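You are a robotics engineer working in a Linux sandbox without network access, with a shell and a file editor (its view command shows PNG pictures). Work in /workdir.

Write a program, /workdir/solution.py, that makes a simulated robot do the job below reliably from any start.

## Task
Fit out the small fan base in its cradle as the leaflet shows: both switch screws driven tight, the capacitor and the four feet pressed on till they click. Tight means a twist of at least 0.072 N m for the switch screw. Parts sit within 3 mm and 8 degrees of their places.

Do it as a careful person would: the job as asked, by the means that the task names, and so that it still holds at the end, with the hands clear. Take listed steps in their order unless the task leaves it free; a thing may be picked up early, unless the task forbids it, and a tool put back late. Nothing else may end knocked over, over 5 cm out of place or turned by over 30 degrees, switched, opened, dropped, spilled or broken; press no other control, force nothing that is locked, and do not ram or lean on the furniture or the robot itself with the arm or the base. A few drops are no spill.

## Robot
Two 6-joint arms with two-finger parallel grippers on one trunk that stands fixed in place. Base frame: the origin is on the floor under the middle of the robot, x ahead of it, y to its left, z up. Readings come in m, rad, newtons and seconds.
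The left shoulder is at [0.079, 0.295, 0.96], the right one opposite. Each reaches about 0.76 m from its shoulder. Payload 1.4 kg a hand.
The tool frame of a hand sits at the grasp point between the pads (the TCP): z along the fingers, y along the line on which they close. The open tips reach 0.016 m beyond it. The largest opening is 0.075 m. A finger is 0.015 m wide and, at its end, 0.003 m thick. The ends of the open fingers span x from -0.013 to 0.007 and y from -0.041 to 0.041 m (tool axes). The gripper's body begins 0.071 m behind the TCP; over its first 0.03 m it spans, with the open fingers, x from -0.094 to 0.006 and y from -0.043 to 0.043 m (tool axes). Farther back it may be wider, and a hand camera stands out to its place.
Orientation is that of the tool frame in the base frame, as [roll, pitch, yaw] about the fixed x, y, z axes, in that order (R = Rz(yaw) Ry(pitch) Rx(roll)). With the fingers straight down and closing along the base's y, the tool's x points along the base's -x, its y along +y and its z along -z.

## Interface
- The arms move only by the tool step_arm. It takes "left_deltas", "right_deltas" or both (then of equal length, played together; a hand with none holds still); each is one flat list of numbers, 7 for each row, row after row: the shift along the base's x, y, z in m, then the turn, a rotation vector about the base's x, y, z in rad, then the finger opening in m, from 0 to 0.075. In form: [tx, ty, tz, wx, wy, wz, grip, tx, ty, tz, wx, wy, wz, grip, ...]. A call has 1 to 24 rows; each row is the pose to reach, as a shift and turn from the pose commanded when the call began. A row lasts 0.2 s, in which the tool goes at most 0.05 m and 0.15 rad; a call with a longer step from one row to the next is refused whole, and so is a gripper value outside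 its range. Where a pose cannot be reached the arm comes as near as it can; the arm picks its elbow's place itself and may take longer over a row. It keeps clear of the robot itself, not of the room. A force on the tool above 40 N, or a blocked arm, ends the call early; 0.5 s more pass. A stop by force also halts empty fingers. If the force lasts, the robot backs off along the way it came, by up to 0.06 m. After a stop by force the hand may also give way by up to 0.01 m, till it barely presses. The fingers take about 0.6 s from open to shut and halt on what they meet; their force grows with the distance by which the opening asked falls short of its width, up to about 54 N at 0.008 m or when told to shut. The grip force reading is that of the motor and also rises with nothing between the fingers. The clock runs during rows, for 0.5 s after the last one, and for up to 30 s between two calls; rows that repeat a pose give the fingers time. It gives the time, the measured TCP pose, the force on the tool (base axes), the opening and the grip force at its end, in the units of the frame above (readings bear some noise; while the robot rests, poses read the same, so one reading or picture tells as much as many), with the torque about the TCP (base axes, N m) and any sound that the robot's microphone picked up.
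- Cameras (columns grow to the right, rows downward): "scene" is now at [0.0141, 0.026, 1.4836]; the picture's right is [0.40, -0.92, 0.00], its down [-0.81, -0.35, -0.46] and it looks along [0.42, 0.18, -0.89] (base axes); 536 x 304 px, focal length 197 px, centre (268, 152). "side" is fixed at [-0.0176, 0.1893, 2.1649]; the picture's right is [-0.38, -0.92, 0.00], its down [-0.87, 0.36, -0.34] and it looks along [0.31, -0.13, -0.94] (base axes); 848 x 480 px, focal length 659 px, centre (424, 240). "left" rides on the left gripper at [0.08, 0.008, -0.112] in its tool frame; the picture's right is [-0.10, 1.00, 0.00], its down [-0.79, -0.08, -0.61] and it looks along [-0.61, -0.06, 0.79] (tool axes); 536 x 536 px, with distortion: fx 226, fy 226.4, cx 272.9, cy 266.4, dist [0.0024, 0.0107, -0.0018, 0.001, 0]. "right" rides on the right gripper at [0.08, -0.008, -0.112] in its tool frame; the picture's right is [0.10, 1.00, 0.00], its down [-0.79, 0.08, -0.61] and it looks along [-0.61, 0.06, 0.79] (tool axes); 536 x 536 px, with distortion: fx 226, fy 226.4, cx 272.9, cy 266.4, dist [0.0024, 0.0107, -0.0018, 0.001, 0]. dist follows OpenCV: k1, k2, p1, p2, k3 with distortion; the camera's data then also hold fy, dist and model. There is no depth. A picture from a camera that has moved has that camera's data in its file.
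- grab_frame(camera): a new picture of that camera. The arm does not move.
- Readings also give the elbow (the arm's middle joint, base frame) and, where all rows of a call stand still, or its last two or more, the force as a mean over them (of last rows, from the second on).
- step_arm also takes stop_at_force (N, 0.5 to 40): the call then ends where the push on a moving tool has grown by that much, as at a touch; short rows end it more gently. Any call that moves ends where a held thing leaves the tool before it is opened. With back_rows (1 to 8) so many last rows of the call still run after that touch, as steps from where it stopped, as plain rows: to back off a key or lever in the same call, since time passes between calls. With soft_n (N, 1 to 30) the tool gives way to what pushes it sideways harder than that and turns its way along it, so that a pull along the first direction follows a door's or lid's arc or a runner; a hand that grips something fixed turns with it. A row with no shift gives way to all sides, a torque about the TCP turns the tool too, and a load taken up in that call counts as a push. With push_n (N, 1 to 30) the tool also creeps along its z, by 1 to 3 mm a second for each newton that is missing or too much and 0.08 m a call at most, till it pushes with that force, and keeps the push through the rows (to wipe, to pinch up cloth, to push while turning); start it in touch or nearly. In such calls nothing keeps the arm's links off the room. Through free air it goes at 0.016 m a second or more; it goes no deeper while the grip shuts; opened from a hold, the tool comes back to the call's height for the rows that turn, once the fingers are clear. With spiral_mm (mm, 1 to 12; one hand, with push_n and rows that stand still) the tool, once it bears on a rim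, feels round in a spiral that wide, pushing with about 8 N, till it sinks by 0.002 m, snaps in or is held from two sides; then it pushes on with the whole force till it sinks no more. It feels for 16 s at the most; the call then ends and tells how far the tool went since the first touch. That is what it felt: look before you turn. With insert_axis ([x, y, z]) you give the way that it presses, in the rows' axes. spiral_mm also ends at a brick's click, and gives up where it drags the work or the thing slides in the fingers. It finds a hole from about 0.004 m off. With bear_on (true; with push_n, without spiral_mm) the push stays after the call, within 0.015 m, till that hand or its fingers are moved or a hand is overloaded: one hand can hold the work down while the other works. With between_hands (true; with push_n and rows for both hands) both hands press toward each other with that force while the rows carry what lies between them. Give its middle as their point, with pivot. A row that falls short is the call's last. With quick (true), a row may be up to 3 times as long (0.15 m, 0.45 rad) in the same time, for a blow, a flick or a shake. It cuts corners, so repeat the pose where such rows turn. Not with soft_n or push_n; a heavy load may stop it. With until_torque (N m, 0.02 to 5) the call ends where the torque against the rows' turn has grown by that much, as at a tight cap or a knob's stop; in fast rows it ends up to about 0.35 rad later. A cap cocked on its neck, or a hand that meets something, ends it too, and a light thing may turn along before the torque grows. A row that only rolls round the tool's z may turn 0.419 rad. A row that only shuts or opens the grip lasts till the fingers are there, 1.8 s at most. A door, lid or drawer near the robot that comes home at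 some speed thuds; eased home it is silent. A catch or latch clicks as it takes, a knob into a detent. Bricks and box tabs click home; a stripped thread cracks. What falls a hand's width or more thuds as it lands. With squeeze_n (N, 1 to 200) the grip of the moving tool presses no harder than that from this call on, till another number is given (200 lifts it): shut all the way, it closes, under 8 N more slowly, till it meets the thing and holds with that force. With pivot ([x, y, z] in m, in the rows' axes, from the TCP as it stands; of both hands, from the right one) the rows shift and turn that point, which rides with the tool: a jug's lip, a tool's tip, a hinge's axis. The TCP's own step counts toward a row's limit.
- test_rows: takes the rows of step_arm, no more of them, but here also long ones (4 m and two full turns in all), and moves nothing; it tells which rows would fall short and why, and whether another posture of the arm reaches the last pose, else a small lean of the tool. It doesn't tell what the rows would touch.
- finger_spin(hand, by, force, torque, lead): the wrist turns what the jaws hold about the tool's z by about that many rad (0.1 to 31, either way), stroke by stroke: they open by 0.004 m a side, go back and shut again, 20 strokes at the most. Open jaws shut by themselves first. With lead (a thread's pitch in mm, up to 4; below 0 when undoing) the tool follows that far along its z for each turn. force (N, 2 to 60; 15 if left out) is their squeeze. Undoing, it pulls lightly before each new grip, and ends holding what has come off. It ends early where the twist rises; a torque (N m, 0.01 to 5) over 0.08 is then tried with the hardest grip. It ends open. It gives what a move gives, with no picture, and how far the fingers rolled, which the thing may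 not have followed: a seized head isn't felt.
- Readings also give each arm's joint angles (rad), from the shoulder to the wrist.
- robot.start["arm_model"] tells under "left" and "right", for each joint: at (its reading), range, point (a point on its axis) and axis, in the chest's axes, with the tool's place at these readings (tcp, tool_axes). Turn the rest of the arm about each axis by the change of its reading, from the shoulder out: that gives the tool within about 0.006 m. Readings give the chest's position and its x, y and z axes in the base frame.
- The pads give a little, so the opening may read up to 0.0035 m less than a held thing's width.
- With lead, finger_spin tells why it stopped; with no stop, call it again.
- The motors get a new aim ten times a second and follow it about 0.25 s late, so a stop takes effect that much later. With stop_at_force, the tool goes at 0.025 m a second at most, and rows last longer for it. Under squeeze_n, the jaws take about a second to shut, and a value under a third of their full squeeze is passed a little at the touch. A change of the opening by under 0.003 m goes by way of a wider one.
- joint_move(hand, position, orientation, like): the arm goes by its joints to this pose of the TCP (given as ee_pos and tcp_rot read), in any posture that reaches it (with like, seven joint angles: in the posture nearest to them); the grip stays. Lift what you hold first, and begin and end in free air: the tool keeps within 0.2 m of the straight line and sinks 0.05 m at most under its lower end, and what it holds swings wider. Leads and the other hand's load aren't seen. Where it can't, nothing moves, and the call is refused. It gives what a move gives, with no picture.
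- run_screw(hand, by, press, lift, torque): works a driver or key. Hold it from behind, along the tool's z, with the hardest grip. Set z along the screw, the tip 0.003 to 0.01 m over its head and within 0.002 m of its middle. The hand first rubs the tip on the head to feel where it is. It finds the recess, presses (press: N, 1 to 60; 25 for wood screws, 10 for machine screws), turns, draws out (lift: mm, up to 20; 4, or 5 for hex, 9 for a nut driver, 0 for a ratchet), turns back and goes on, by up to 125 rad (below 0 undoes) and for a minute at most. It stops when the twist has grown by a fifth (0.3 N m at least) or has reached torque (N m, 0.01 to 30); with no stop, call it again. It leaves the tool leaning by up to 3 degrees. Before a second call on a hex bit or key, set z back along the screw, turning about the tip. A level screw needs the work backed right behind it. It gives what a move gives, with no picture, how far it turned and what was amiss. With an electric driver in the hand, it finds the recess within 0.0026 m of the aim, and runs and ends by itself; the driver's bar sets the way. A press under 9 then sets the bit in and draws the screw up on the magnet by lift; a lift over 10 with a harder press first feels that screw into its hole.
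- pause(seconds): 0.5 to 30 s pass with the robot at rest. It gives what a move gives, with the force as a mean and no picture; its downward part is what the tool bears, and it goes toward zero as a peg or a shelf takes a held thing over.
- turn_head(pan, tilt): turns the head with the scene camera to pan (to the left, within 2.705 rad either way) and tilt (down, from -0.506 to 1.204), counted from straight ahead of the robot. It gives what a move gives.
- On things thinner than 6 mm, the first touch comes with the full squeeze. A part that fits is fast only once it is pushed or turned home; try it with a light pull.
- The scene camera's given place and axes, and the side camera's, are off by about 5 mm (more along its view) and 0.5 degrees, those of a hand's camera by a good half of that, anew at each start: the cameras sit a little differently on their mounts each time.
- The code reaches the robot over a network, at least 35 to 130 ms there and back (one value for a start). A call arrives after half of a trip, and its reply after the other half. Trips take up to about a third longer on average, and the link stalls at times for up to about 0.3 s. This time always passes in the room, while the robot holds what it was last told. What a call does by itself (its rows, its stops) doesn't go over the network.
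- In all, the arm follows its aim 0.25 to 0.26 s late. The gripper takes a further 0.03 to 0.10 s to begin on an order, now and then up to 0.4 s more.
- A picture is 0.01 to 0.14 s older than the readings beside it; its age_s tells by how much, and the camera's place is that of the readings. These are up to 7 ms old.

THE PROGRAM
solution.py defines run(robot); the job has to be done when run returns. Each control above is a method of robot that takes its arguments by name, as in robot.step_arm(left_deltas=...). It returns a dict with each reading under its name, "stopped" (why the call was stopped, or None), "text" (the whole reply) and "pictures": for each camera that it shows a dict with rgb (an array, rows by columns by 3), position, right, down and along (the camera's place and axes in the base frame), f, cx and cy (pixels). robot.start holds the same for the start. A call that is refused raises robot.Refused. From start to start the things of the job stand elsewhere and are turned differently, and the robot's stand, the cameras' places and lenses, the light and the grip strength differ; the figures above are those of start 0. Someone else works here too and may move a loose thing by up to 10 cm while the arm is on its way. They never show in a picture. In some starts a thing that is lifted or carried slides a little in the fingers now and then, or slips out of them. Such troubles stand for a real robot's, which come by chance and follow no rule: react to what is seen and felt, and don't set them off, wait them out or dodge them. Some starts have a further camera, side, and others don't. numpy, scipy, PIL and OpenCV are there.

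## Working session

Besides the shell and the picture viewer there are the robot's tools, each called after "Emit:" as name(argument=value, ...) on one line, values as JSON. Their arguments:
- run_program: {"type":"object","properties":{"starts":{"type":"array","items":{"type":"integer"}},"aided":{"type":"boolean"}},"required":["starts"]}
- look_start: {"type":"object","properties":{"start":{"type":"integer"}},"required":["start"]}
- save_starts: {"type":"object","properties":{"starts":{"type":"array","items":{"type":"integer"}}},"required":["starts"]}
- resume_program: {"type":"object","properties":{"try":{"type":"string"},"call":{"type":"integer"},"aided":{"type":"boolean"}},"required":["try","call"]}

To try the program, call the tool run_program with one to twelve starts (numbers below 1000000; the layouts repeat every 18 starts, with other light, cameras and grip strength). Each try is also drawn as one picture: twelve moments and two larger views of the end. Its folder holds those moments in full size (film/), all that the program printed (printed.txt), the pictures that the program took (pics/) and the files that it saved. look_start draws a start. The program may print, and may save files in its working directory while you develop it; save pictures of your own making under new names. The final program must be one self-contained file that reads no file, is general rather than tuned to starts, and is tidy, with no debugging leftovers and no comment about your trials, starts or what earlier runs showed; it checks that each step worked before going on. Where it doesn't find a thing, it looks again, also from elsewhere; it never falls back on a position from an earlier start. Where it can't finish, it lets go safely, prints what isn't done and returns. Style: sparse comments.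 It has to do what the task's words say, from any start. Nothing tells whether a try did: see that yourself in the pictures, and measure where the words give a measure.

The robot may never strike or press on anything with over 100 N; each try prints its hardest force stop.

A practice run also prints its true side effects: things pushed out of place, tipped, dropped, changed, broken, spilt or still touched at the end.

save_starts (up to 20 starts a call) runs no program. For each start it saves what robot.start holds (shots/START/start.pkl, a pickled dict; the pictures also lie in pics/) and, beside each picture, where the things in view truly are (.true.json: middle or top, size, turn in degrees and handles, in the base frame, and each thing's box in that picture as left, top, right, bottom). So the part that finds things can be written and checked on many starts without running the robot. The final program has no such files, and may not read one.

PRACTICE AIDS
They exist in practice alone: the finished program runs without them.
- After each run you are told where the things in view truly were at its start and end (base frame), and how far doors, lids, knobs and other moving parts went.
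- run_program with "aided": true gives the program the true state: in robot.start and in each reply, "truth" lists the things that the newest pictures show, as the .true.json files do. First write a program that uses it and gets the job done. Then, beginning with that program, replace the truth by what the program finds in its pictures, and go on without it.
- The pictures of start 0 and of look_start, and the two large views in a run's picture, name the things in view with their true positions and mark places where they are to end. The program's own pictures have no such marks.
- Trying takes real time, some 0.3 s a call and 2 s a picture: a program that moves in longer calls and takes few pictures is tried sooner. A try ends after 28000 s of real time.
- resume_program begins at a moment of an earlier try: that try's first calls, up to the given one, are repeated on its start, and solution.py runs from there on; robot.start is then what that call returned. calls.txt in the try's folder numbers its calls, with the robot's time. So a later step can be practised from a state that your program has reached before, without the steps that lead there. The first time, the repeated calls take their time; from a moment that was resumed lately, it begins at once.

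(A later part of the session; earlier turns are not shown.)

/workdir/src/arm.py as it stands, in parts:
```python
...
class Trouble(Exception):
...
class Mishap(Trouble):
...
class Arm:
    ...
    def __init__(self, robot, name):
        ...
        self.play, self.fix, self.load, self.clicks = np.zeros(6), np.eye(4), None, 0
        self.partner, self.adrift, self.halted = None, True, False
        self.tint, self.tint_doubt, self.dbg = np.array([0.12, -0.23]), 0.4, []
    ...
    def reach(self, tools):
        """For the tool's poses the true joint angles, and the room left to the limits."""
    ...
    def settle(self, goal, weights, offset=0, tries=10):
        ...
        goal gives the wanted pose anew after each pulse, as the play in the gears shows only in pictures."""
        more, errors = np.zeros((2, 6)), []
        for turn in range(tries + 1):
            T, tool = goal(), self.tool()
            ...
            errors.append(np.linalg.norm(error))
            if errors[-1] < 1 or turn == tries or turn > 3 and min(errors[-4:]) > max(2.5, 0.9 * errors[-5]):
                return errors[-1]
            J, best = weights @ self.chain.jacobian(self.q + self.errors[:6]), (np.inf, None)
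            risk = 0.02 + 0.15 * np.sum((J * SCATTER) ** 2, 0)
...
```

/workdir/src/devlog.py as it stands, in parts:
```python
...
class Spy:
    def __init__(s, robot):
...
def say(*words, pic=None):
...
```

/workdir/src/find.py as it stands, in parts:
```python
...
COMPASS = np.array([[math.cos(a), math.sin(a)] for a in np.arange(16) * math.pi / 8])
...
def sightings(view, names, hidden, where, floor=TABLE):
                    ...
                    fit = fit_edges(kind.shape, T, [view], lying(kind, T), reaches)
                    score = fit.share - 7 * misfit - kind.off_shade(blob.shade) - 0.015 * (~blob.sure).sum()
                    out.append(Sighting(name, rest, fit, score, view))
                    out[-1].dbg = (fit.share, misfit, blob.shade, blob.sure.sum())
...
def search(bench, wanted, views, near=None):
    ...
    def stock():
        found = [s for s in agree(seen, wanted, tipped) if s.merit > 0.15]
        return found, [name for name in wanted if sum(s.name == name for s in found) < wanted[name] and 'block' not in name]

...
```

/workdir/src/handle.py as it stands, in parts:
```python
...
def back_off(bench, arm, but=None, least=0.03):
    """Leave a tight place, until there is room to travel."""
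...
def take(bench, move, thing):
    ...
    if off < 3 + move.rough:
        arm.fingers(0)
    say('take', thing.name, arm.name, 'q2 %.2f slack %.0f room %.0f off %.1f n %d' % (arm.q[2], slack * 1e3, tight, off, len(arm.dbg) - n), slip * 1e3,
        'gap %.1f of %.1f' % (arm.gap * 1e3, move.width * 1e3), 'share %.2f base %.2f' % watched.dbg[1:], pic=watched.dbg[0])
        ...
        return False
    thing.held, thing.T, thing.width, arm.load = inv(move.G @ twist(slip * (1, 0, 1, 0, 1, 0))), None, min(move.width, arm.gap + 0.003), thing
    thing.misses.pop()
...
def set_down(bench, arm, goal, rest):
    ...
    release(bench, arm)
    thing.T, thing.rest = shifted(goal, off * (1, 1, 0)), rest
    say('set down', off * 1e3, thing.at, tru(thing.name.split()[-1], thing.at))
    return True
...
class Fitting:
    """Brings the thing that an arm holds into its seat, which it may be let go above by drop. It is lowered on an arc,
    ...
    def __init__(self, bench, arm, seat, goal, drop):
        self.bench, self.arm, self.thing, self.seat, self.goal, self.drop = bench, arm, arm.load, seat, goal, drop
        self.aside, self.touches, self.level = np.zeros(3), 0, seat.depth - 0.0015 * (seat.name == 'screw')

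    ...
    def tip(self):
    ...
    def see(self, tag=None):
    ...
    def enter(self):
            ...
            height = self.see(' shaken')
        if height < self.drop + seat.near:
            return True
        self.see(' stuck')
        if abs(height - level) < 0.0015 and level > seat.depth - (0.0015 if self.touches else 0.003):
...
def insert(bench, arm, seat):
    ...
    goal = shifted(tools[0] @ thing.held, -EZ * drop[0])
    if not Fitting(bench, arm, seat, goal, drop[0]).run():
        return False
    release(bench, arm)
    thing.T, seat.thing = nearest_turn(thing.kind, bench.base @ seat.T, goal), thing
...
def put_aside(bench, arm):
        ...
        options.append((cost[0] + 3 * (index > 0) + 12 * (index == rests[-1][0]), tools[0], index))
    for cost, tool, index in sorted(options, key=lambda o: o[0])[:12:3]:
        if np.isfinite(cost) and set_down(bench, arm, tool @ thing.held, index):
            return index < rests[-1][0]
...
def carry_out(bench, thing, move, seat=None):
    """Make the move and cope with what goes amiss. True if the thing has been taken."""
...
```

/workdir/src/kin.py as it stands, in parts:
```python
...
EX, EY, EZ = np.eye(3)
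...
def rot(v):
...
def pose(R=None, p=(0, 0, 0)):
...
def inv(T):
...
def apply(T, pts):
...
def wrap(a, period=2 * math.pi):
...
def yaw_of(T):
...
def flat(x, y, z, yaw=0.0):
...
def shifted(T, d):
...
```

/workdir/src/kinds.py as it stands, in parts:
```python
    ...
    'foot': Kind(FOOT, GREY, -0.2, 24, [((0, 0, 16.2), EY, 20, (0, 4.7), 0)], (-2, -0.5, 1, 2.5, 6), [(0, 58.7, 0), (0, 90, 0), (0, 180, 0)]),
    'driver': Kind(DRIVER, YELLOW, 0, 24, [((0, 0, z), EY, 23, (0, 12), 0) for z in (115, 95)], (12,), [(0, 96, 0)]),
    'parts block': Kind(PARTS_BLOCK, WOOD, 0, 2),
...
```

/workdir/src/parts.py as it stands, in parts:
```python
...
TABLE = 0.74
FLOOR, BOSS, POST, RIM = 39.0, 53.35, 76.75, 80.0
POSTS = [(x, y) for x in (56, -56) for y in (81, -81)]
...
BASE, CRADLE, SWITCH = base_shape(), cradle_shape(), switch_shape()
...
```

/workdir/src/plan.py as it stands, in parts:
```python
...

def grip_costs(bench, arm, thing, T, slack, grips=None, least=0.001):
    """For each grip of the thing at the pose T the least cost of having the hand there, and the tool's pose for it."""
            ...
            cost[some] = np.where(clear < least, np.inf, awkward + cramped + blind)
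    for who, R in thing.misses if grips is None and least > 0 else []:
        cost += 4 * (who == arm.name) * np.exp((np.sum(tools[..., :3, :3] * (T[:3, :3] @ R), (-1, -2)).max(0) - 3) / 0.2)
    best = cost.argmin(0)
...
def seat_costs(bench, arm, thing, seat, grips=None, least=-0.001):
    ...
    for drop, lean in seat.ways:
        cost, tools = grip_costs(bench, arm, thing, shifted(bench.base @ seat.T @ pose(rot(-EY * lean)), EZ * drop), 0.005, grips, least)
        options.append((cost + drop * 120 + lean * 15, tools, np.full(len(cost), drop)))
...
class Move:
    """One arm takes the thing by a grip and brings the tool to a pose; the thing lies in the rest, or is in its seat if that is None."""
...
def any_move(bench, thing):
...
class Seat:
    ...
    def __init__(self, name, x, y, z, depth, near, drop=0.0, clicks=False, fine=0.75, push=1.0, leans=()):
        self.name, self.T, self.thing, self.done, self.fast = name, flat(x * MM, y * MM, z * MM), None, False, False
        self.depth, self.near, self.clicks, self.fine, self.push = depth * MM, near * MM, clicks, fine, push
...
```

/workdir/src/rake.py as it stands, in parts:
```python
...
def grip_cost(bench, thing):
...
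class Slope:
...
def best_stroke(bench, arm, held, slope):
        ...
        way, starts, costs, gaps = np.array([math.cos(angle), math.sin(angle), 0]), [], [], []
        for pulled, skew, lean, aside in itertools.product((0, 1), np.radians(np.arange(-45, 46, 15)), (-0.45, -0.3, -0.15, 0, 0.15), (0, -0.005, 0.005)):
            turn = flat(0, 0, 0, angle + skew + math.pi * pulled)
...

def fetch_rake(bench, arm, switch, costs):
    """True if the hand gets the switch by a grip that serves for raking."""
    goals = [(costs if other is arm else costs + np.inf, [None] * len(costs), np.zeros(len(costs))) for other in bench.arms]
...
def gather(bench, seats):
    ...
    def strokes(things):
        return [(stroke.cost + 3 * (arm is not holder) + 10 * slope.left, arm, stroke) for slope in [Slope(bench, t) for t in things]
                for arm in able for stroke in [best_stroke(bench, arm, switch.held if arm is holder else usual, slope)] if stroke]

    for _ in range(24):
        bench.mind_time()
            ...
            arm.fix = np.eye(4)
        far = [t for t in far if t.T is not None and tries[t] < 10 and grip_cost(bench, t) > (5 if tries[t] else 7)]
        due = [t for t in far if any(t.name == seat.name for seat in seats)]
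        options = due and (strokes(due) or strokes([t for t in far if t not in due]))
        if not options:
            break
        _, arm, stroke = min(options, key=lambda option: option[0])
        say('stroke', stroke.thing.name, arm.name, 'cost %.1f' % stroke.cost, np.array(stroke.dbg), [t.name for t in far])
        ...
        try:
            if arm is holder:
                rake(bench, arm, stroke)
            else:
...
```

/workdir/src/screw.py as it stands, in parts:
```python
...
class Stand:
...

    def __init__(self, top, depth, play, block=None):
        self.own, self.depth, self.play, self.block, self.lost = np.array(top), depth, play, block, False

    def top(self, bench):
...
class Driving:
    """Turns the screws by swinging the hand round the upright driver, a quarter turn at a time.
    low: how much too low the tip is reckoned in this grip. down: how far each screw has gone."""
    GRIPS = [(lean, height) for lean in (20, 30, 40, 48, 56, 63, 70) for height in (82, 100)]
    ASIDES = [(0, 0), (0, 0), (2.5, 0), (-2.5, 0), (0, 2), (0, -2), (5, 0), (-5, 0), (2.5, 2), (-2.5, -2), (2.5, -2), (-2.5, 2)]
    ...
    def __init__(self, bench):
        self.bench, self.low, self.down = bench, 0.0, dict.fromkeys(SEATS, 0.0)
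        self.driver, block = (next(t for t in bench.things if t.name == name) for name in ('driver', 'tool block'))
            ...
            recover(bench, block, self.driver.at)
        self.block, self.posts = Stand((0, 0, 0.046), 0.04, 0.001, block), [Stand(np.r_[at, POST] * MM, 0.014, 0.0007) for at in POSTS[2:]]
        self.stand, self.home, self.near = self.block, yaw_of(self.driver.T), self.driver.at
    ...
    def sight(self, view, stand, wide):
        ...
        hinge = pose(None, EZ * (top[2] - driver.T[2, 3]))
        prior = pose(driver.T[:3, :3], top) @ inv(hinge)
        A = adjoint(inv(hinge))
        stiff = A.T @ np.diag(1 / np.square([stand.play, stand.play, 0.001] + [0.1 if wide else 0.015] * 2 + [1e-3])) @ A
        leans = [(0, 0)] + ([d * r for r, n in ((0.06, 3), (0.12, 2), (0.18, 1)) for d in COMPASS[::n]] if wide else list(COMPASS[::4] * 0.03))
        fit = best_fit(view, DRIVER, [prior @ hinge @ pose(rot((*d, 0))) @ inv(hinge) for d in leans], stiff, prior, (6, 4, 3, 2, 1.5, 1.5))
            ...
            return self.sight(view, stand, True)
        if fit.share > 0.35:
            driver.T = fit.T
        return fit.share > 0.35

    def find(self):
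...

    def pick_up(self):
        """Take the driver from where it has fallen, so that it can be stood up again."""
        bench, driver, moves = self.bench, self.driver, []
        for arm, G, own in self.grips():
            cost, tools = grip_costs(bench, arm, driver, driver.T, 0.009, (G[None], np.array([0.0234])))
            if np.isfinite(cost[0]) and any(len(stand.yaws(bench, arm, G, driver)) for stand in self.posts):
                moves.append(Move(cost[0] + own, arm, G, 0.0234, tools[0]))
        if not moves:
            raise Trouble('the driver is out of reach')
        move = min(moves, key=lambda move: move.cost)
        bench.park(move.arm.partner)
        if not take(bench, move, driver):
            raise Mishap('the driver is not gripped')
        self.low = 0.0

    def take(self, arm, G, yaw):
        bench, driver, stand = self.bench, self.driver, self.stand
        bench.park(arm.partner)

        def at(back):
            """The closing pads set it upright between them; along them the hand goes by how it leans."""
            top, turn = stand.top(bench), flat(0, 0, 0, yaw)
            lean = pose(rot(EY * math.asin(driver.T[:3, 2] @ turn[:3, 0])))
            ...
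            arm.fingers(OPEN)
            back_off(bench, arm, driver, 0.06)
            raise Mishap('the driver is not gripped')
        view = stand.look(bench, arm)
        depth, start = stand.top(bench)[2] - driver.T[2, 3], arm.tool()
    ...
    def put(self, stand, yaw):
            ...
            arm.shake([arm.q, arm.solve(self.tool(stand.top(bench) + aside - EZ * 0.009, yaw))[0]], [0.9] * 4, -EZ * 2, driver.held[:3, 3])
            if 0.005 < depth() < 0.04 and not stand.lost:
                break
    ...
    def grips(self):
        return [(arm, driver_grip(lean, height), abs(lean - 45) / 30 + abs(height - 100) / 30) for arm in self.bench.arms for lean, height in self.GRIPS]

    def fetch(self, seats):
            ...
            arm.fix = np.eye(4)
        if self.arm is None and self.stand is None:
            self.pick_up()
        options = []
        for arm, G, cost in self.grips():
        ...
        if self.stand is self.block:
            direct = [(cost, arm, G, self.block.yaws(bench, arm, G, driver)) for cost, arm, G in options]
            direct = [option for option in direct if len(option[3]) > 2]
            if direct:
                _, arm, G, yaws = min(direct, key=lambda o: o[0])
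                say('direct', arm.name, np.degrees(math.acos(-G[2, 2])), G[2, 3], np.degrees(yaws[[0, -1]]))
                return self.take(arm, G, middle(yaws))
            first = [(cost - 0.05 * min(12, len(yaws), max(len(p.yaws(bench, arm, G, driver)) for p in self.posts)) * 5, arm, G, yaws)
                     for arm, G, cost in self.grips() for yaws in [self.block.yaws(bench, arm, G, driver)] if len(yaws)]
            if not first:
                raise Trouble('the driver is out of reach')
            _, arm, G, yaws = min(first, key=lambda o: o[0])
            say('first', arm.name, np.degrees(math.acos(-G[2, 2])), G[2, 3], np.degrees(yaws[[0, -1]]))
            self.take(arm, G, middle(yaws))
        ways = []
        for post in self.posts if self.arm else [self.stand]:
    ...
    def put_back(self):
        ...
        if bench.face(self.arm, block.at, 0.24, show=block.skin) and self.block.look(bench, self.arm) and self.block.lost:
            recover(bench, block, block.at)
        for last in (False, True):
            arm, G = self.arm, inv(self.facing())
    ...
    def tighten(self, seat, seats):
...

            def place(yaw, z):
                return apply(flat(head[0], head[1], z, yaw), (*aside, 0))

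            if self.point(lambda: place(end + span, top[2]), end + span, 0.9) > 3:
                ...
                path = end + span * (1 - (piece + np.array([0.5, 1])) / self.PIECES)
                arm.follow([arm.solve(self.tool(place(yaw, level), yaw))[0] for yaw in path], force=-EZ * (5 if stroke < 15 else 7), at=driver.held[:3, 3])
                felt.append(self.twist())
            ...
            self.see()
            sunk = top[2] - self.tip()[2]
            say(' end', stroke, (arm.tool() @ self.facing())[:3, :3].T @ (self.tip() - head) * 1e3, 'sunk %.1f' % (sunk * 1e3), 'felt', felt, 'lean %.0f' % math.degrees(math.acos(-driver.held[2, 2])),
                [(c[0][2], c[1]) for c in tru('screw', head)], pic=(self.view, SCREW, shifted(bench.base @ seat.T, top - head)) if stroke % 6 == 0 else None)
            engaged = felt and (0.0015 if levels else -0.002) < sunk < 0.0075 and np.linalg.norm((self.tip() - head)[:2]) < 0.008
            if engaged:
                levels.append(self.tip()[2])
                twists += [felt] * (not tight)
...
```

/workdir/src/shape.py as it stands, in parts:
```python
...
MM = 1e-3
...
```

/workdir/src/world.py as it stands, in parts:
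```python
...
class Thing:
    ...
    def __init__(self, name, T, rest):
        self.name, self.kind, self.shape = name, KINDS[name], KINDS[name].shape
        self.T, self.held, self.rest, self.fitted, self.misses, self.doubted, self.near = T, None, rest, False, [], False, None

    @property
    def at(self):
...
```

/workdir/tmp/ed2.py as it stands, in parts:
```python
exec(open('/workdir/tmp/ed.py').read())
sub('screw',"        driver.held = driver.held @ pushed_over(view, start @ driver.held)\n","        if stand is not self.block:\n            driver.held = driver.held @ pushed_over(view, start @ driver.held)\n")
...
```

View /workdir/tmp/v.png

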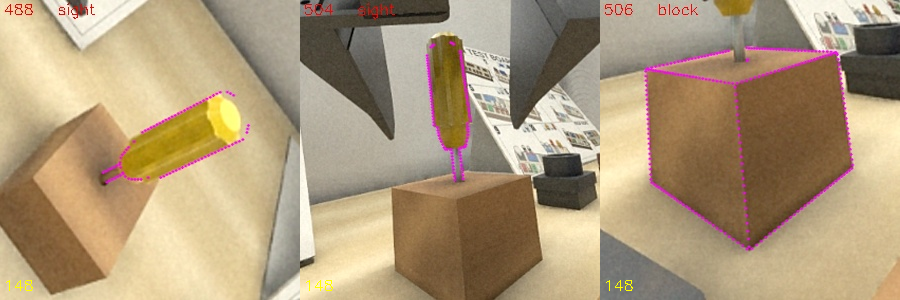

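```bash
cd /workdir; grep PATCH runs/035_start154/log.txt | cut -c1-400; grep -h -B1 -A0 "take driver" runs/03[45]_*/log.txt | grep sight | awk '{print $5}' | sort -n | tr '\n' ' '; echo; grep -h -A3 -E "^[0-9]+ [0-9]+s (relay|direct|first|stood)" runs/03[45]_*/log.txt | grep -m200 sight | awk '{print $5}' | sort -n | head -20 | tr '\n' ' '
cat > tmp/d139.py <<'E'
exec(open('/workdir/tmp/pv.py').read())
W=state('035_start139','6')
print('base',W.base[:3,3],math.degrees(yaw_of(W.base)))
for t in W.things:
    if t.T is not None and not t.fitted: print(t.name,t.rest,(apply(inv(W.base),t.at)*1e3).round(),t.at.round(3),'%.1f'%grip_cost(W,t) if t.kind.holds and t.name!='driver' else '', [round(math.dist(t.at[:2],a.root[:2]),3) for a in W.arms])
s=max((t for t in W.things if t.name=='screw'),key=lambda t:t.at[0])
sl=Slope(W,s);print('left',sl.left)
for a,l,g in sl.ways(): print(round(math.degrees(wrap(a-yaw_of(W.base)))),l[-1],g[-1].round(3))
sw=next(t for t in W.things if t.shape is SWITCH)
G,_,own=sw.kind.grips
B = inv(BLADE) @ G
costs = np.where((B[:, 2, 3] > 0.1) & (B[:, 1, 1] > 0.9) & (B[:, 0, 2] > 0), ((B[:, 2, 2] + 0.25) / 0.15) ** 2, np.inf)
for g in np.argsort(costs+own)[:3]:
  for arm in W.arms:
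    st=best_stroke(W,arm,inv(G[g]),sl);print(arm.name,B[g,2,2].round(2),st and (st.cost,st.dbg))
E
python tmp/d139.py 2>&1 | tail -50
```

```text
54 128s PATCH foot [ -61. -130.   12.] 137.0 180 had [(array([-125.7, -271. ,   11.2]), 0), (array([-197. , -177.8,   12.1]), 0), (array([ -45.7, -332.7,   12. ]), 0), (array([ -60. , -131. ,    8.7]), 1)]
0.21 0.22 0.28 0.32 0.71 0.72 0.77 0.77 0.78 0.79 0.80 0.81 0.82 0.82 0.83 0.83 0.83 0.84 0.84 0.84 0.85 0.85 0.85 0.85 0.85 0.86 0.86 0.86 0.86 0.87 0.87 0.87 0.87 0.87 0.87 0.88 0.88 0.88 0.88 0.89 0.89 0.89 0.89 0.89 0.89 0.90 0.90 0.90 0.90 0.90 0.90 0.91 0.91 0.91 0.91 0.91 0.92 0.92 0.92 0.92 0.93 0.93 0.93 0.93 0.93 0.94 0.94 0.94 0.94 0.94 0.95 0.95 0.95 0.97 
0.17 0.22 0.23 0.26 0.29 0.29 0.30 0.35 0.36 0.43 0.45 0.47 0.59 0.64 0.65 0.66 0.67 0.68 0.68 0.69 base [0.6 0.1 0.7] -0.8761572070910346
weight 0 [  87. -214.    9.] [ 0.7 -0.1  0.7] 3.8 [0.739, 0.669]
tool block 0 [ 154. -275.   23.] [ 0.8 -0.1  0.8]  [0.827, 0.716]
parts block 0 [ -36. -225.   11.] [ 0.6 -0.1  0.8]  [0.642, 0.551]
grommet 0 [-149.  242.    7.] [0.5 0.4 0.7] 0.1 [0.41, 0.789]
foot 0 [-124.  115.   12.] [0.5 0.3 0.8] 0.1 [0.429, 0.697]
terminal 0 [-172. -257.    8.] [ 0.4 -0.1  0.7] 0.1 [0.561, 0.414]
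switch 0 [-185. -333.   11.] [ 0.4 -0.2  0.8] 0.1 [0.612, 0.374]
foot 0 [-161. -297.   12.] [ 0.4 -0.2  0.8] 0.1 [0.599, 0.407]
plate 0 [ -8. 254.  18.] [0.6 0.4 0.8] 0.8 [0.552, 0.877]
foot 0 [-210. -121.   12.] [0.4 0.  0.8] 0.1 [0.44, 0.462]
foot 0 [  52. -155.   12.] [ 0.7 -0.   0.8] 2.1 [0.678, 0.659]
screw 0 [107. -47.   8.] [0.7 0.1 0.7] inf [0.689, 0.76]
screw 0 [ -82. -342.    8.] [ 0.5 -0.2  0.7] 0.3 [0.685, 0.471]
capacitor 0 [-233.   28.   13.] [0.4 0.2 0.8] 0.1 [0.343, 0.563]
left 0.3505799228554356
1 0.01 -0.008
16 0.01 -0.012
31 0.02 -0.018
46 0.04 -0.035
61 0.05 -0.06
76 0.05 -0.076
91 0.05 -0.068
106 0.01 -0.009
left -0.21 None
right -0.21 None
left -0.21 None
right -0.21 None
left -0.21 None
right -0.21 None
```

```bash
cd /workdir; cat > tmp/d139.py <<'E'
exec(open('/workdir/tmp/pv.py').read())
np.set_printoptions(precision=1,suppress=True,linewidth=200)
W=state('035_start139','6')
s=max((t for t in W.things if t.name=='screw'),key=lambda t:t.at[0])
print(s.at*1e3,W.base[:3,3]*1e3)
sw=next(t for t in W.things if t.shape is SWITCH)
G,_,own=sw.kind.grips
B = inv(BLADE) @ G
ok=(B[:, 2, 3] > 0.1) & (B[:, 1, 1] > 0.9) & (B[:, 0, 2] > 0)
print(sorted(set(np.round(B[ok,2,2],2).tolist())))
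sw.T=None
arm=W.arms[0]
for want in (-0.21,-0.4,-0.6,0.0):
  g=np.where(ok,abs(B[:,2,2]-want)+0.01*own,9).argmin();held=inv(G[g])
  pts = apply(held, SWITCH.skin)
  balls = np.vstack([hand_balls(27, arm.side), np.c_[pts, np.zeros(len(pts))]])
  Gb=inv(held@BLADE)
  print('grip',B[g,2,2].round(2),B[g,:3,3]*1e3)
  for yaw in (-75,-60,-45,-30,-15,0,30):
    row=[]
    for lean in (-0.6,-0.45,-0.3,-0.15,0,0.15):
        turn=flat(0,0,0,math.radians(yaw)); at=np.r_[s.at[:2],TABLE+0.006]+turn[:3,0]*0.008+(0.002,-0.007,0)
        T=pose(turn[:3,:3]@rot(-EY*lean),at)@Gb
        q,sp=arm.reach(T); r=W.room(arm,T,balls,but=s,alone=True)[0]
        row.append('%5.2f/%4.0f'%(sp,r*1e3))
    print(yaw,' '.join(row))
E
python tmp/d139.py 2>&1 | tail -50
```

```text
[714.8  85.9 748. ] [608.5 134.3 740. ]
[-1.0, -0.99, -0.98, -0.95, -0.91, -0.87, -0.81, -0.74, -0.67, -0.59, -0.5, -0.41, -0.31, -0.21, -0.1, 0.0, 0.1, 0.21, 0.31, 0.41, 0.5, 0.59, 0.67]
grip -0.21 [-19.1   0.  105.3]
-75 -2.38/   7 -1.86/   7 -1.36/  -2 -0.88/ -13 -0.43/ -14 -0.28/ -10
-60 -2.05/   7 -1.34/   7 -0.67/  -2 -0.28/ -23  0.31/ -46  0.49/ -70
-45 -1.84/   7 -1.00/   7 -0.28/  -2  0.34/ -23  0.63/ -46  0.67/ -70
-30 -1.72/   7 -0.82/   7 -0.12/  -2  0.51/ -23  0.78/ -46  0.58/ -70
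-15 -1.70/   7 -0.78/   7 -0.03/  -2  0.54/ -23  0.81/ -46  0.56/ -70
0 -1.77/   7 -0.89/   7 -0.28/  -2  0.45/ -23  0.73/ -46  0.61/ -70
30 -2.19/   7 -1.57/   7 -0.97/  -2 -0.41/  -0 -0.06/  -8  0.25/  -6
grip -0.41 [-19.2   0.  107.9]
-75 -2.99/   7 -2.44/   7 -1.91/   6 -1.41/   6 -0.93/ -10 -0.48/  -7
-60 -2.85/   7 -2.10/   7 -1.36/   6 -0.66/   6 -0.28/ -14  0.36/ -39
-45 -2.76/   7 -1.87/   7 -0.99/   6 -0.28/   6  0.40/ -14  0.70/ -39
-30 -2.71/   7 -1.74/   7 -0.79/   6  0.02/   6  0.58/ -14  0.86/ -39
-15 -2.70/   7 -1.72/   7 -0.75/   6  0.09/   6  0.61/ -14  0.82/ -39
0 -2.73/   7 -1.79/   7 -0.86/   6 -0.18/   6  0.51/ -14  0.74/ -39
30 -2.91/   7 -2.25/   7 -1.60/   6 -0.99/   6 -0.41/   4 -0.01/   1
grip -0.59 [-18.8   0.  110.5]
-75 -3.62/   7 -3.05/   7 -2.49/   6 -1.96/   6 -1.46/   6 -0.99/  -3
-60 -3.68/   7 -2.91/   7 -2.13/   6 -1.38/   6 -0.66/   6 -0.22/  -7
-45 -3.73/   7 -2.81/   7 -1.89/   6 -0.98/   6 -0.28/   6  0.45/  -7
-30 -3.76/   7 -2.76/   7 -1.75/   6 -0.75/   6  0.11/   6  0.63/  -7
-15 -3.76/   7 -2.75/   7 -1.72/   6 -0.71/   6  0.17/   6  0.67/  -7
0 -3.74/   7 -2.78/   7 -1.80/   6 -0.84/   6 -0.04/   6  0.57/  -7
30 -3.65/   7 -2.97/   7 -2.29/   6 -1.64/   6 -1.01/   6 -0.43/   3
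grip 0.0 [-21.5   0.  103.7]
-75 -1.79/   2 -1.29/  -7 -0.82/  -9 -0.40/ -20 -0.28/ -16 -0.46/ -20
-60 -1.30/   2 -0.66/ -15 -0.28/ -33  0.25/ -53  0.41/ -74  0.41/ -96
-45 -0.98/   2 -0.28/ -15  0.28/ -33  0.57/ -53  0.61/ -74  0.30/ -96
-30 -0.81/   2 -0.28/ -15  0.45/ -33  0.72/ -53  0.53/ -74  0.24/ -96
-15 -0.78/   2 -0.13/ -15  0.48/ -33  0.74/ -53  0.51/ -74  0.22/ -96
0 -0.88/   2 -0.28/ -15  0.39/ -33  0.66/ -53  0.56/ -74  0.26/ -96
30 -1.51/   2 -0.93/ -14 -0.40/  -9 -0.14/ -17  0.15/ -15  0.06/ -20
```

```bash
cd /workdir; cp -r src bak/src_035b; python - <<'E'
exec(open('/workdir/tmp/ed.py').read())
sub('rake',"""        for pulled, skew, lean, aside in itertools.product((0, 1), np.radians(np.arange(-45, 46, 15)), (-0.45, -0.3, -0.15, 0, 0.15), (0, -0.005, 0.005)):""",
"""        for pulled, skew, lean, aside in itertools.product((0, 1), np.radians(np.arange(-60, 61, 15)), (-0.45, -0.3, -0.15, 0, 0.07, 0.15), (0, -0.005, 0.005)):""")
E
cat > tmp/d139.py <<'E'
exec(open('/workdir/tmp/pv.py').read())
import time
np.set_printoptions(precision=1,suppress=True,linewidth=200)
W=state('035_start139','6')
s=max((t for t in W.things if t.name=='screw'),key=lambda t:t.at[0])
sw=next(t for t in W.things if t.shape is SWITCH)
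G,_,own=sw.kind.grips
B = inv(BLADE) @ G
ok=(B[:, 2, 3] > 0.1) & (B[:, 1, 1] > 0.9) & (B[:, 0, 2] > 0)
for k in range(9):
    print('screw',apply(inv(W.base),s.at)[:2]*1e3,'grip cost %.1f'%grip_cost(W,s))
    if grip_cost(W,s)<5: break
    sl=Slope(W,s);opts=[]
    for want in (-0.21,-0.41,-0.59,-0.74):
        g=np.where(ok,abs(B[:,2,2]-want)+0.01*own,9).argmin();t0=time.time()
        st=best_stroke(W,W.arms[0],inv(G[g]),sl);print('  ',want,st and (round(st.cost,1),np.array(st.dbg)),round(time.time()-t0,1))
        if st: opts.append(st)
    if not opts: break
    st=min(opts,key=lambda s:s.cost); s.T=shifted(s.T,st.way*st.length*0.8)
E
python tmp/d139.py 2>&1 | tail -50
```

```text
screw [107.1 -46.8] grip cost inf
   -0.21 None 0.2
   -0.41 (np.float64(0.0), array([  90.9,   50. , -120. ,   -8.6,    6.3,    0.6,  -67.9])) 0.2
   -0.59 (np.float64(-2.1), array([  90.9,   50. , -135. ,    4. ,    3.8,    0.9,  -67.9])) 0.2
   -0.74 None 0.1
screw [106.5  -6.8] grip cost inf
   -0.21 None 0.3
   -0.41 (np.float64(-2.1), array([  75.9,   50. , -135. ,    8.6,    3.9,    0.6,  -65.7])) 0.3
   -0.59 (np.float64(-0.8), array([  90.9,   40. , -135. ,    4. ,    3.1,    0.4,  -43.2])) 0.2
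   -0.74 (np.float64(2.4), array([  90.9,   40. , -120. ,    8.6,    6.3,    0.5,  -43.2])) 0.2
screw [116.2  32. ] grip cost inf
   -0.21 (np.float64(-3.6), array([  90.9,   50. , -150. ,    4. ,    1.4,    0.3,  -53.2])) 0.2
   -0.41 (np.float64(-3.6), array([  90.9,   50. , -150. ,    8.6,    1.5,    0.2,  -53.2])) 0.2
   -0.59 (np.float64(-1.8), array([  90.9,   50. , -135. ,    8.6,    3.2,    0.3,  -53.2])) 0.2
   -0.74 (np.float64(0.6), array([ 60.9,  50. , -45. ,   8.6,   3.2,   0.4, -29.8])) 0.1
screw [115.6  72. ] grip cost inf
   -0.21 (np.float64(-3.4), array([  90.9,   50. , -150. ,    4. ,    1.4,    0.3,  -51.4])) 0.2
   -0.41 (np.float64(-2.5), array([ 105.9,   50. , -165. ,    8.6,    0.5,    1. ,  -39.1])) 0.2
   -0.59 (np.float64(-2.2), array([ 105.9,   50. , -150. ,    8.6,    1.5,    0.2,  -39.1])) 0.2
   -0.74 (np.float64(-0.4), array([ 105.9,   50. , -135. ,    8.6,    3.2,    0.4,  -39.1])) 0.1
screw [115. 112.] grip cost 5.4
   -0.21 (np.float64(-4.6), array([ 120.9,   50. , -165. ,   -8.6,    0.5,    0.1,  -51.3])) 0.3
   -0.41 (np.float64(-4.5), array([ 120.9,   50. , -165. ,    4. ,    0.4,    0.2,  -51.3])) 0.2
   -0.59 (np.float64(-4.5), array([ 120.9,   50. , -165. ,    8.6,    0.5,    0.1,  -51.3])) 0.2
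   -0.74 (np.float64(-3.4), array([ 120.9,   50. , -150. ,    8.6,    1.5,    0.2,  -51.3])) 0.1
screw [ 94.5 146.3] grip cost 1.9
```

```bash
cd /workdir; python - <<'E'
exec(open('/workdir/tmp/ed.py').read())
sub('rake',"""    costs = np.where((B[:, 2, 3] > 0.1) & (B[:, 1, 1] > 0.9) & (B[:, 0, 2] > 0), ((B[:, 2, 2] + 0.25) / 0.15) ** 2, np.inf)
    usual, holder = inv(G[(costs + own).argmin()]), None
""","""    costs = {slant: np.where((B[:, 2, 3] > 0.1) & (B[:, 1, 1] > 0.9) & (B[:, 0, 2] > 0), ((B[:, 2, 2] + slant) / 0.1) ** 2, np.inf) for slant in (0.23, 0.48)}
    usual, holder, slant = {slant: inv(G[(cost + own).argmin()]) for slant, cost in costs.items()}, None, None
""")
sub('rake',"""        return [(stroke.cost + 3 * (arm is not holder) + 10 * slope.left, arm, stroke) for slope in [Slope(bench, t) for t in things]
                for arm in able for stroke in [best_stroke(bench, arm, switch.held if arm is holder else usual, slope)] if stroke]
""","""        for slope, arm, other in itertools.product([Slope(bench, t) for t in things], able, costs):
            ready = arm is holder and other == slant
            stroke = best_stroke(bench, arm, switch.held if ready else usual[other], slope)
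            if stroke:
                yield stroke.cost + 3 * (not ready) + 3 * other + 10 * slope.left, arm, other, ready, stroke
""")
sub('rake',"options = due and (strokes(due) or strokes([t for t in far if t not in due]))","options = due and (list(strokes(due)) or list(strokes([t for t in far if t not in due])))")
sub('rake',"_, arm, stroke = min(options","_, arm, slant, ready, stroke = min(options")
sub('rake',"""            if arm is holder:
                rake(""","""            if ready:
                rake(""")
sub('rake',"fetch_rake(bench, arm, switch, costs):\n                    able","fetch_rake(bench, arm, switch, costs[slant]):\n                    able")
sub('rake',"for _ in range(24):","for _ in range(30):")
sub('rake',"tries[t] < 10","tries[t] < 14")
sub('find',"""- 0.015 * (~blob.sure).sum()
""","""- 0.015 * (~blob.sure).sum() + 0.25 * (name == 'driver' and misfit < 0.025)
""")
sub('find',"""< wanted[name] and 'block' not in name]""","""< wanted[name] and ('block' not in name or len(wanted) == 1)]""")
E
ls runs/035_start142/state*; cat > tmp/d142.py <<'E'
exec(open('/workdir/tmp/pv.py').read())
np.set_printoptions(precision=1,suppress=True,linewidth=200)
W=state('035_start142','11')
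d=next(t for t in W.things if t.name=='driver');print(d.T is not None and (d.rest,apply(inv(W.base),d.at)*1e3,d.T[:3,2],d.T[:3,3]*1e3))
D=Driving(W)
def test():
    for arm,G,own in D.grips():
        out=[]
        for back in (0,0.004,0.008):
            H=G@pose(None,-EZ*back)
            out.append(grip_costs(W,arm,d,d.T,0.009,(H[None],np.array([0.0234])))[0][0])
        if np.isfinite(out).any(): print(arm.name,round(math.degrees(math.acos(-G[2,2]))),G[2,3],np.array(out))
    print('own grips',[grip_costs(W,a,d,d.T,0.009)[0].min() for a in W.arms])
test()
for yaw in (0,1.5,3.14):
    d.T=W.base@flat(-0.18,-0.2,0,yaw)@d.kind.rests[1];print('free',yaw);test()
E
python tmp/d142.py 2>&1 | tail -60
```

```text
runs/035_start142/state_1.pkl
runs/035_start142/state_10.pkl
runs/035_start142/state_11.pkl
runs/035_start142/state_12.pkl
runs/035_start142/state_13.pkl
runs/035_start142/state_14.pkl
runs/035_start142/state_15.pkl
runs/035_start142/state_16.pkl
runs/035_start142/state_17.pkl
runs/035_start142/state_18.pkl
runs/035_start142/state_19.pkl
runs/035_start142/state_2.pkl
runs/035_start142/state_20.pkl
runs/035_start142/state_21.pkl
runs/035_start142/state_3.pkl
runs/035_start142/state_4.pkl
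runs/035_start142/state_5.pkl
runs/035_start142/state_6.pkl
runs/035_start142/state_7.pkl
runs/035_start142/state_8.pkl
runs/035_start142/state_9.pkl
runs/035_start142/state_survey.pkl
(1, array([-101. , -126.6,   19.6]), array([ 1. , -0.3, -0.1]), array([364.2, -70.2, 764.9]))
own grips [np.float64(inf), np.float64(inf)]
free 0
right 70 0.082 [inf 0.5 0.3]
right 70 0.1 [inf 1.2 0.3]
own grips [np.float64(1.9962213571862981), np.float64(0.140569184571624)]
free 1.5
right 63 0.082 [inf inf 4.1]
right 70 0.082 [inf 2.9 1.5]
right 70 0.1 [inf inf 4.4]
own grips [np.float64(0.9242218822659062), np.float64(0.17093743965323285)]
free 3.14
own grips [np.float64(2.6645825994372156), np.float64(0.1405691845716243)]
```

```bash
cd /workdir; grep -h -c "DROPPED" runs/03[345]_*/log.txt | tr '\n' ' '; echo; grep -h " direct \| first " runs/03[345]_*/log.txt | cut -d' ' -f3- | cut -c1-50 | sort | tr '\n' ';'; python - <<'E'
exec(open('/workdir/tmp/ed.py').read())
# --- driver
sub('kinds',"(12,), [(0, 96, 0)])","(8, 12), [(0, 90, 0)])")
sub('screw',"""    def __init__(self, top, depth, play, block=None):
        self.own, self.depth, self.play, self.block, self.lost = np.array(top), depth, play, block, False
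""","""    def __init__(self, top, depth, play, lean, block=None):
        self.own, self.depth, self.play, self.lean, self.block, self.lost = np.array(top), depth, play, lean, block, False
""")
sub('screw',"Stand((0, 0, 0.046), 0.04, 0.001, block), [Stand(np.r_[at, POST] * MM, 0.014, 0.0007) for at in POSTS[2:]]",
 "Stand((0, 0, 0.046), 0.04, 0.001, 0.03, block), [Stand(np.r_[at, POST] * MM, 0.014, 0.0007, 0.18) for at in POSTS[2:]]")
sub('screw',"""low: how much too low the tip is reckoned in this grip. down: how far each screw has gone.\"\"\"""",
 """low: how much too low the tip is reckoned in this grip. down: how far each screw has gone.
    bias: how far ahead the hand is aimed in a stroke, so that the driver does not creep round in the pads.\"\"\"""")
sub('screw',"self.bench, self.low, self.down = bench, 0.0, dict.fromkeys(SEATS, 0.0)","self.bench, self.low, self.down, self.bias, self.misses = bench, 0.0, dict.fromkeys(SEATS, 0.0), -0.001, []")
sub('screw',"""        prior = pose(driver.T[:3, :3], top) @ inv(hinge)
""","""        prior = (flat(*top, yaw_of(driver.T)) if stand.block else pose(driver.T[:3, :3], top)) @ inv(hinge)
""")
sub('screw',"[0.1 if wide else 0.015] * 2","[stand.lean / 2 if wide else 0.015] * 2")
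sub('screw',"([d * r for r, n in ((0.06, 3), (0.12, 2), (0.18, 1)) for d in COMPASS[::n]] if wide","([d * stand.lean * k / 3 for k in (1, 2, 3) for d in COMPASS[::4 - k]] if wide")
sub('screw',"""        if fit.share > 0.35:
            driver.T = fit.T
        return fit.share > 0.35
""","""        if fit.share > 0.48:
            driver.T = fit.T
        return fit.share > 0.48
""")
redef('screw','pick_up','''    def pick_up(self):
        """Take the driver from where it has fallen, so that it can be stood up again."""
        bench, driver = self.bench, self.driver
        for _ in range(3):
            moves = []
            for arm, lean, height in itertools.product(bench.arms, (56, 63, 70, 80, 90), (88, 100)):
                G = driver_grip(lean, height) @ pose(None, -EZ * 0.007)
                cost, tools = grip_costs(bench, arm, driver, driver.T, 0.009, (G[None], np.array([0.0234])))
                if np.isfinite(cost[0]) and any(len(stand.yaws(bench, arm, G, driver)) for stand in self.posts):
                    moves.append(Move(cost[0] + lean / 20, arm, G, 0.0234, tools[0]))
            move = min(moves, key=lambda move: move.cost) if moves else any_move(bench, driver)
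            if not moves:
                carry_out(bench, driver, move)
            else:
                bench.park(move.arm.partner)
                if take(bench, move, driver):
                    self.low = 0.0
                    return
            if driver.T is None:
                break
        raise Mishap('the driver is not picked up')
''')
sub('screw',"""        arm.fingers(0)
        say('take driver'""","""        if off < 4:
            arm.fingers(0)
        say('take driver'""")
sub('screw',"""            back_off(bench, arm, driver, 0.06)
""","""            back_off(bench, arm, driver, 0.06)
            self.misses.append((arm, G))
""")
sub('screw',"""        return [(arm, driver_grip(lean, height), abs(lean - 45) / 30 + abs(height - 100) / 30) for arm in self.bench.arms for lean, height in self.GRIPS]
""","""        return [(arm, G, abs(lean - 45) / 30 + abs(height - 100) / 30 + sum(1 + 2 * np.allclose(G, H) for who, H in self.misses if who is arm))
                for arm in self.bench.arms for lean, height in self.GRIPS for G in [driver_grip(lean, height)]]

    def strain(self, arm, G, yaws):
        \"\"\"How far the arm has to stretch for the driver in its block.\"\"\"
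        elbow = arm.reach(flat(*(self.block.top(self.bench) - EZ * self.block.depth), middle(yaws)) @ G)[0][2]
        return 12 * max(0, 0.8 - elbow)
""")
sub('screw',"""            direct = [(cost, arm, G, self.block.yaws(bench, arm, G, driver)) for cost, arm, G in options]
            direct = [option for option in direct if len(option[3]) > 2]
            if direct:
                _, arm, G, yaws = min(direct, key=lambda o: o[0])
                say('direct', arm.name, np.degrees(math.acos(-G[2, 2])), G[2, 3], np.degrees(yaws[[0, -1]]))
                return self.take(arm, G, middle(yaws))
            first = [(cost - 0.05 * min(12, len(yaws), max(len(p.yaws(bench, arm, G, driver)) for p in self.posts)) * 5, arm, G, yaws)
                     for arm, G, cost in self.grips() for yaws in [self.block.yaws(bench, arm, G, driver)] if len(yaws)]
            if not first:
                raise Trouble('the driver is out of reach')
            _, arm, G, yaws = min(first, key=lambda o: o[0])
            say('first', arm.name, np.degrees(math.acos(-G[2, 2])), G[2, 3], np.degrees(yaws[[0, -1]]))
            self.take(arm, G, middle(yaws))
""","""            firsts = []
            for arm, G, cost in self.grips():
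                yaws = self.block.yaws(bench, arm, G, driver)
                if len(yaws):
                    strain = self.strain(arm, G, yaws)
                    spare = min(12, len(yaws), max(len(post.yaws(bench, arm, G, driver)) for post in self.posts))
                    firsts.append((min((o[0] for o in options), default=0) + cost + strain + 6 - spare / 4, False, arm, G, yaws))
                    firsts += [(o[0] + strain + 5 / len(yaws), True, arm, G, yaws) for o in options if o[1] is arm and np.allclose(o[2], G)]
            if not firsts:
                raise Trouble('the driver is out of reach')
            _, direct, arm, G, yaws = min(firsts, key=lambda o: o[0])
            say('direct' if direct else 'first', arm.name, np.degrees(math.acos(-G[2, 2])), G[2, 3], np.degrees(yaws[[0, -1]]), self.strain(arm, G, yaws))
            self.take(arm, G, middle(yaws))
            if direct:
                return
""")
sub('screw',"if 0.005 < depth() < 0.04 and not stand.lost:","if 0.005 < depth() < stand.depth + 0.005 and not stand.lost:")
sub('screw',"""            recover(bench, block, block.at)
        for last""","""            last = block.T
            try:
                recover(bench, block, block.at)
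            except Missing:
                block.T = last
        for last""")
sub('screw',"""            def place(yaw, z):
                return apply(flat(head[0], head[1], z, yaw), (*aside, 0))
""","""            def place(yaw, z, ahead=0.0):
                return apply(flat(head[0], head[1], z, yaw), (aside[0] + ahead, aside[1], 0))
""")
sub('screw',"self.tool(place(yaw, level), yaw))[0] for yaw in path]","self.tool(place(yaw, level, self.bias), yaw))[0] for yaw in path]")
sub('screw',"""            sunk = top[2] - self.tip()[2]
""","""            sunk, (ahead, across, _) = top[2] - self.tip()[2], (self.tip() - head) @ (arm.tool() @ self.facing())[:3, :3]
""")
sub('screw',"'lean %.0f' % math.degrees(math.acos(-driver.held[2, 2])),","'lean %.0f' % math.degrees(math.acos(-driver.held[2, 2])), 'bias %.1f' % (self.bias * 1e3),")
sub('screw',"and np.linalg.norm((self.tip() - head)[:2]) < 0.008\n","and math.hypot(ahead / 0.011, across / 0.006) < 1\n")
sub('screw',"""            if engaged:
                levels.append""","""            if engaged and levels and not aside.any():
                self.bias = np.clip(self.bias - 0.5 * ahead, -0.006, 0.003)
            if engaged:
                levels.append""")
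sub('screw',"""        if self.arm is None and self.stand is None:
            self.find()
        try:""","""        if self.arm is None and (self.stand is None or self.driver.T is None):
            self.find()
        try:""")
# --- parts
sub('plan',"def grip_costs(bench, arm, thing, T, slack, grips=None, least=0.001):","def grip_costs(bench, arm, thing, T, slack, grips=None, least=0.001, seat=None):")
sub('plan',"""    for who, R in thing.misses if grips is None and least > 0 else []:
        cost += 4 *""","""    for who, R in (seat or thing).misses if grips is None else []:
        cost += (2.5 if seat else 4) *""")
sub('plan',"0.005, grips, least)","0.005, grips, least, seat)")
sub('plan',"self.name, self.T, self.thing, self.done, self.fast = name, flat(x * MM, y * MM, z * MM), None, False, False","self.name, self.T, self.thing, self.done, self.fast, self.misses = name, flat(x * MM, y * MM, z * MM), None, False, False, []")
sub('handle',"""    if not Fitting(bench, arm, seat, goal, drop[0]).run():
        return False""","""    if not Fitting(bench, arm, seat, goal, drop[0]).run():
        seat.misses.append((arm.name, thing.held[:3, :3].T))
        return False""")
sub('handle',"thing.T, thing.rest = shifted(goal, off * (1, 1, 0)), rest\n","thing.T, thing.rest, thing.misses = shifted(goal, off * (1, 1, 0)), rest, []\n")
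sub('handle',"self.aside, self.touches, self.level = np.zeros(3), 0, seat.depth","self.aside, self.touches, self.deep, self.level = np.zeros(3), 0, 0, seat.depth")
sub('handle',"""        if height < self.drop + seat.near:
            return True
        self.see(' stuck')""","""        self.deep += height < seat.depth - 0.005
        if height < self.drop + seat.near or self.deep > 1 and height < seat.depth - 0.005:
            return True
        self.see(' stuck')""")
sub('handle',"""    thing.held, thing.T, thing.width, arm.load = inv(move.G @ twist""","""    thing.origin = [(thing.rest, thing.T)] * (not move.rough)
    thing.held, thing.T, thing.width, arm.load = inv(move.G @ twist""")
sub('handle',"""    for cost, tool, index in sorted(options, key=lambda o: o[0])[:12:3]:
""","""    back = [(0, T @ grips[0][0], index) for index, T in thing.origin]
    for cost, tool, index in sorted(options, key=lambda o: o[0])[:12:3] + back:
""")
sub('world',"""T, None, rest, False, [], False, None
""","""T, None, rest, False, [], False, None
        self.origin = []
""")
sub('arm',"        more, errors = np.zeros((2, 6)), []\n","        more, errors = self.more.clip(0, 0.012), []\n")
sub('arm',"""0.9 * errors[-5]):
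                return""","""0.9 * errors[-5]):
                self.more = more * (errors[-1] > 2.5)
                return""")
sub('arm',"self.partner, self.adrift, self.halted = None, True, False","self.partner, self.adrift, self.halted, self.more = None, True, False, np.zeros((2, 6))")
E
cat tmp/efull.py; cat resume.sh; cat tmp/st.py; grep -n "def checkpoint" -A22 src/devlog.py; grep -n "def restore\|def load" -A20 src/devlog.py
```

```text
0 0 0 0 0 0 0 0 0 0 1 0 0 0 0 0 0 1 0 1 0 0 0 0 0 0 
direct left 29.999999999999993 0.082 [21.6 -8.4];direct left 63.0 0.1 [-20.1 -45.1];direct left 63.0 0.1 [-33.8 -43.8];direct left 63.0 0.1 [-35.4 -45.4];direct right 56.0 0.1 [ 76.5 -73.5];direct right 70.0 0.1 [ 17. -63.];first left 48.0 0.1 [ 56.9 -43.1];first left 56.0 0.1 [ 32.5 -37.5];first right 48.0 0.1 [ 43.6 -16.4];first right 48.0 0.1 [ 53.3 -21.7];first right 48.0 0.1 [ 53.3 -21.7];first right 48.0 0.1 [ 58.2 -21.8];first right 48.0 0.1 [ 58.3 -21.7];first right 48.0 0.1 [ 61.7 -28.3];first right 48.0 0.1 [ 62. -38.];first right 48.0 0.1 [ 75.1 -44.9];first right 48.0 0.1 [ 78.9 -51.1];first right 56.0 0.1 [ 32.6 -27.4];first right 56.0 0.1 [ 37. -23.];first right 56.0 0.1 [ 37.1 -22.9];first right 56.0 0.1 [ 51.4 -28.6];first right 70.0 0.1 [ 33.9 -21.1];first right 70.0 0.1 [ 33.9 -21.1];PATIENCE=3900
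_persist=persist
def persist(bench,step,remedy=None):
    try: return _persist(bench,step,remedy)
    except TimeoutError: raise
    except Exception:
        say('GIVEN UP')
        for a in bench.arms:
            if a.load:
                t=a.load;a.load=None;t.T=None;t.fitted=True;bench.park(a);a.fingers(OPEN)
    finally:
        persist.k+=1;say('STEP',persist.k);checkpoint(bench,str(persist.k))
persist.k=0
_survey=survey
def survey(W):
    _survey(W);checkpoint(W,'survey')
    if SPY.truth: patch(W)
_run=run
def run(robot):
    robot=Spy(robot)
    _run(robot)
    finish(robot)
#!/bin/bash
# resume.sh state.pkl script.py
cd /workdir; python -c "
import sys,zlib,base64,pickle
b=open('$1','rb').read();print('call',pickle.loads(b)['n'])
open('tmp/state.py','w').write('STATE=%r\n'%base64.b64encode(zlib.compress(b)))"; ./build.sh src/devlog.py tmp/state.py $2
import sys,glob,os
__name__='x'
for f in 'kin shape see parts hand kinds arm world find plan handle rake screw job devlog'.split():
    if os.path.exists(f'/workdir/src/{f}.py'): exec(open(f'/workdir/src/{f}.py').read())
def state(run,tag):
    return thaw(None,pickle.load(open(glob.glob(f'/workdir/runs/{run}/state_{tag}.pkl')[0],'rb')))
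def log(run): return pickle.load(open(glob.glob(f'/workdir/runs/{run}/log.pkl')[0],'rb'))
68:def checkpoint(bench, tag):
69-    pickle.dump(freeze(bench), open('state_%s.pkl' % tag, 'wb')); say('CHECKPOINT', tag)
70-def resumed(robot):
71-    d = pickle.loads(zlib.decompress(base64.b64decode(STATE))); robot.n = d['n']
72-    return thaw(robot, d)
73-def finish(robot):
74-    import resource
75-    print('calls', robot.n, 'pics', robot.pics, 't', robot.t, 'cpu', round(time.process_time()), 'MB', resource.getrusage(0).ru_maxrss // 1024)
76-    pickle.dump(dict(calls=robot.calls, start=robot.start), open('log.pkl', 'wb'))
77-def trouble():
78-    say('EXC', traceback.format_exc()[-700:] if not isinstance(sys.exc_info()[1], Trouble) else sys.exc_info()[1])
79-def tru(name, near=None):
80-    L = [t for t in SPY.truth or [] if name in t['name'] and 'centre' in t and (name != 'screw' or 'driver' not in t['name'])]
81-    if near is not None: L = sorted(L, key=lambda t: np.linalg.norm(t['centre'] - near))[:1]
82-    return [(t['centre'], t['yaw'], t['tilt']) for t in L]
83-def tru_in(bench, thing, goal):
84-    """true centre of the thing less the model's centre in the seat, corrected by the true base"""
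85-    L = tru(thing.name if 'key' not in thing.name else thing.name.split()[0], apply(goal, thing.kind.middle))
86-    if not L: return ''
87-    return 'TRUE %s tilt %s' % (np.round((np.array(L[0][0]) - apply(goal, thing.kind.middle)) * 1e3).astype(int).tolist(), L[0][2])
88-import sys
89-START = int(os.getcwd().split('start')[-1]) if 'start' in os.getcwd() else 0
90-SHORT={'ballast weight':'weight','cord grommet':'grommet','piano switch':'switch','push-in foot':'foot','run capacitor':'capacitor','switch screw':'screw','terminal block':'terminal','vented base plate':'plate','yellow cross screwdriver':'driver'}Traceback (most recent call last):
  File "<stdin>", line 27, in <module>
TypeError: redef() missing 1 required positional argument: 'new'
```

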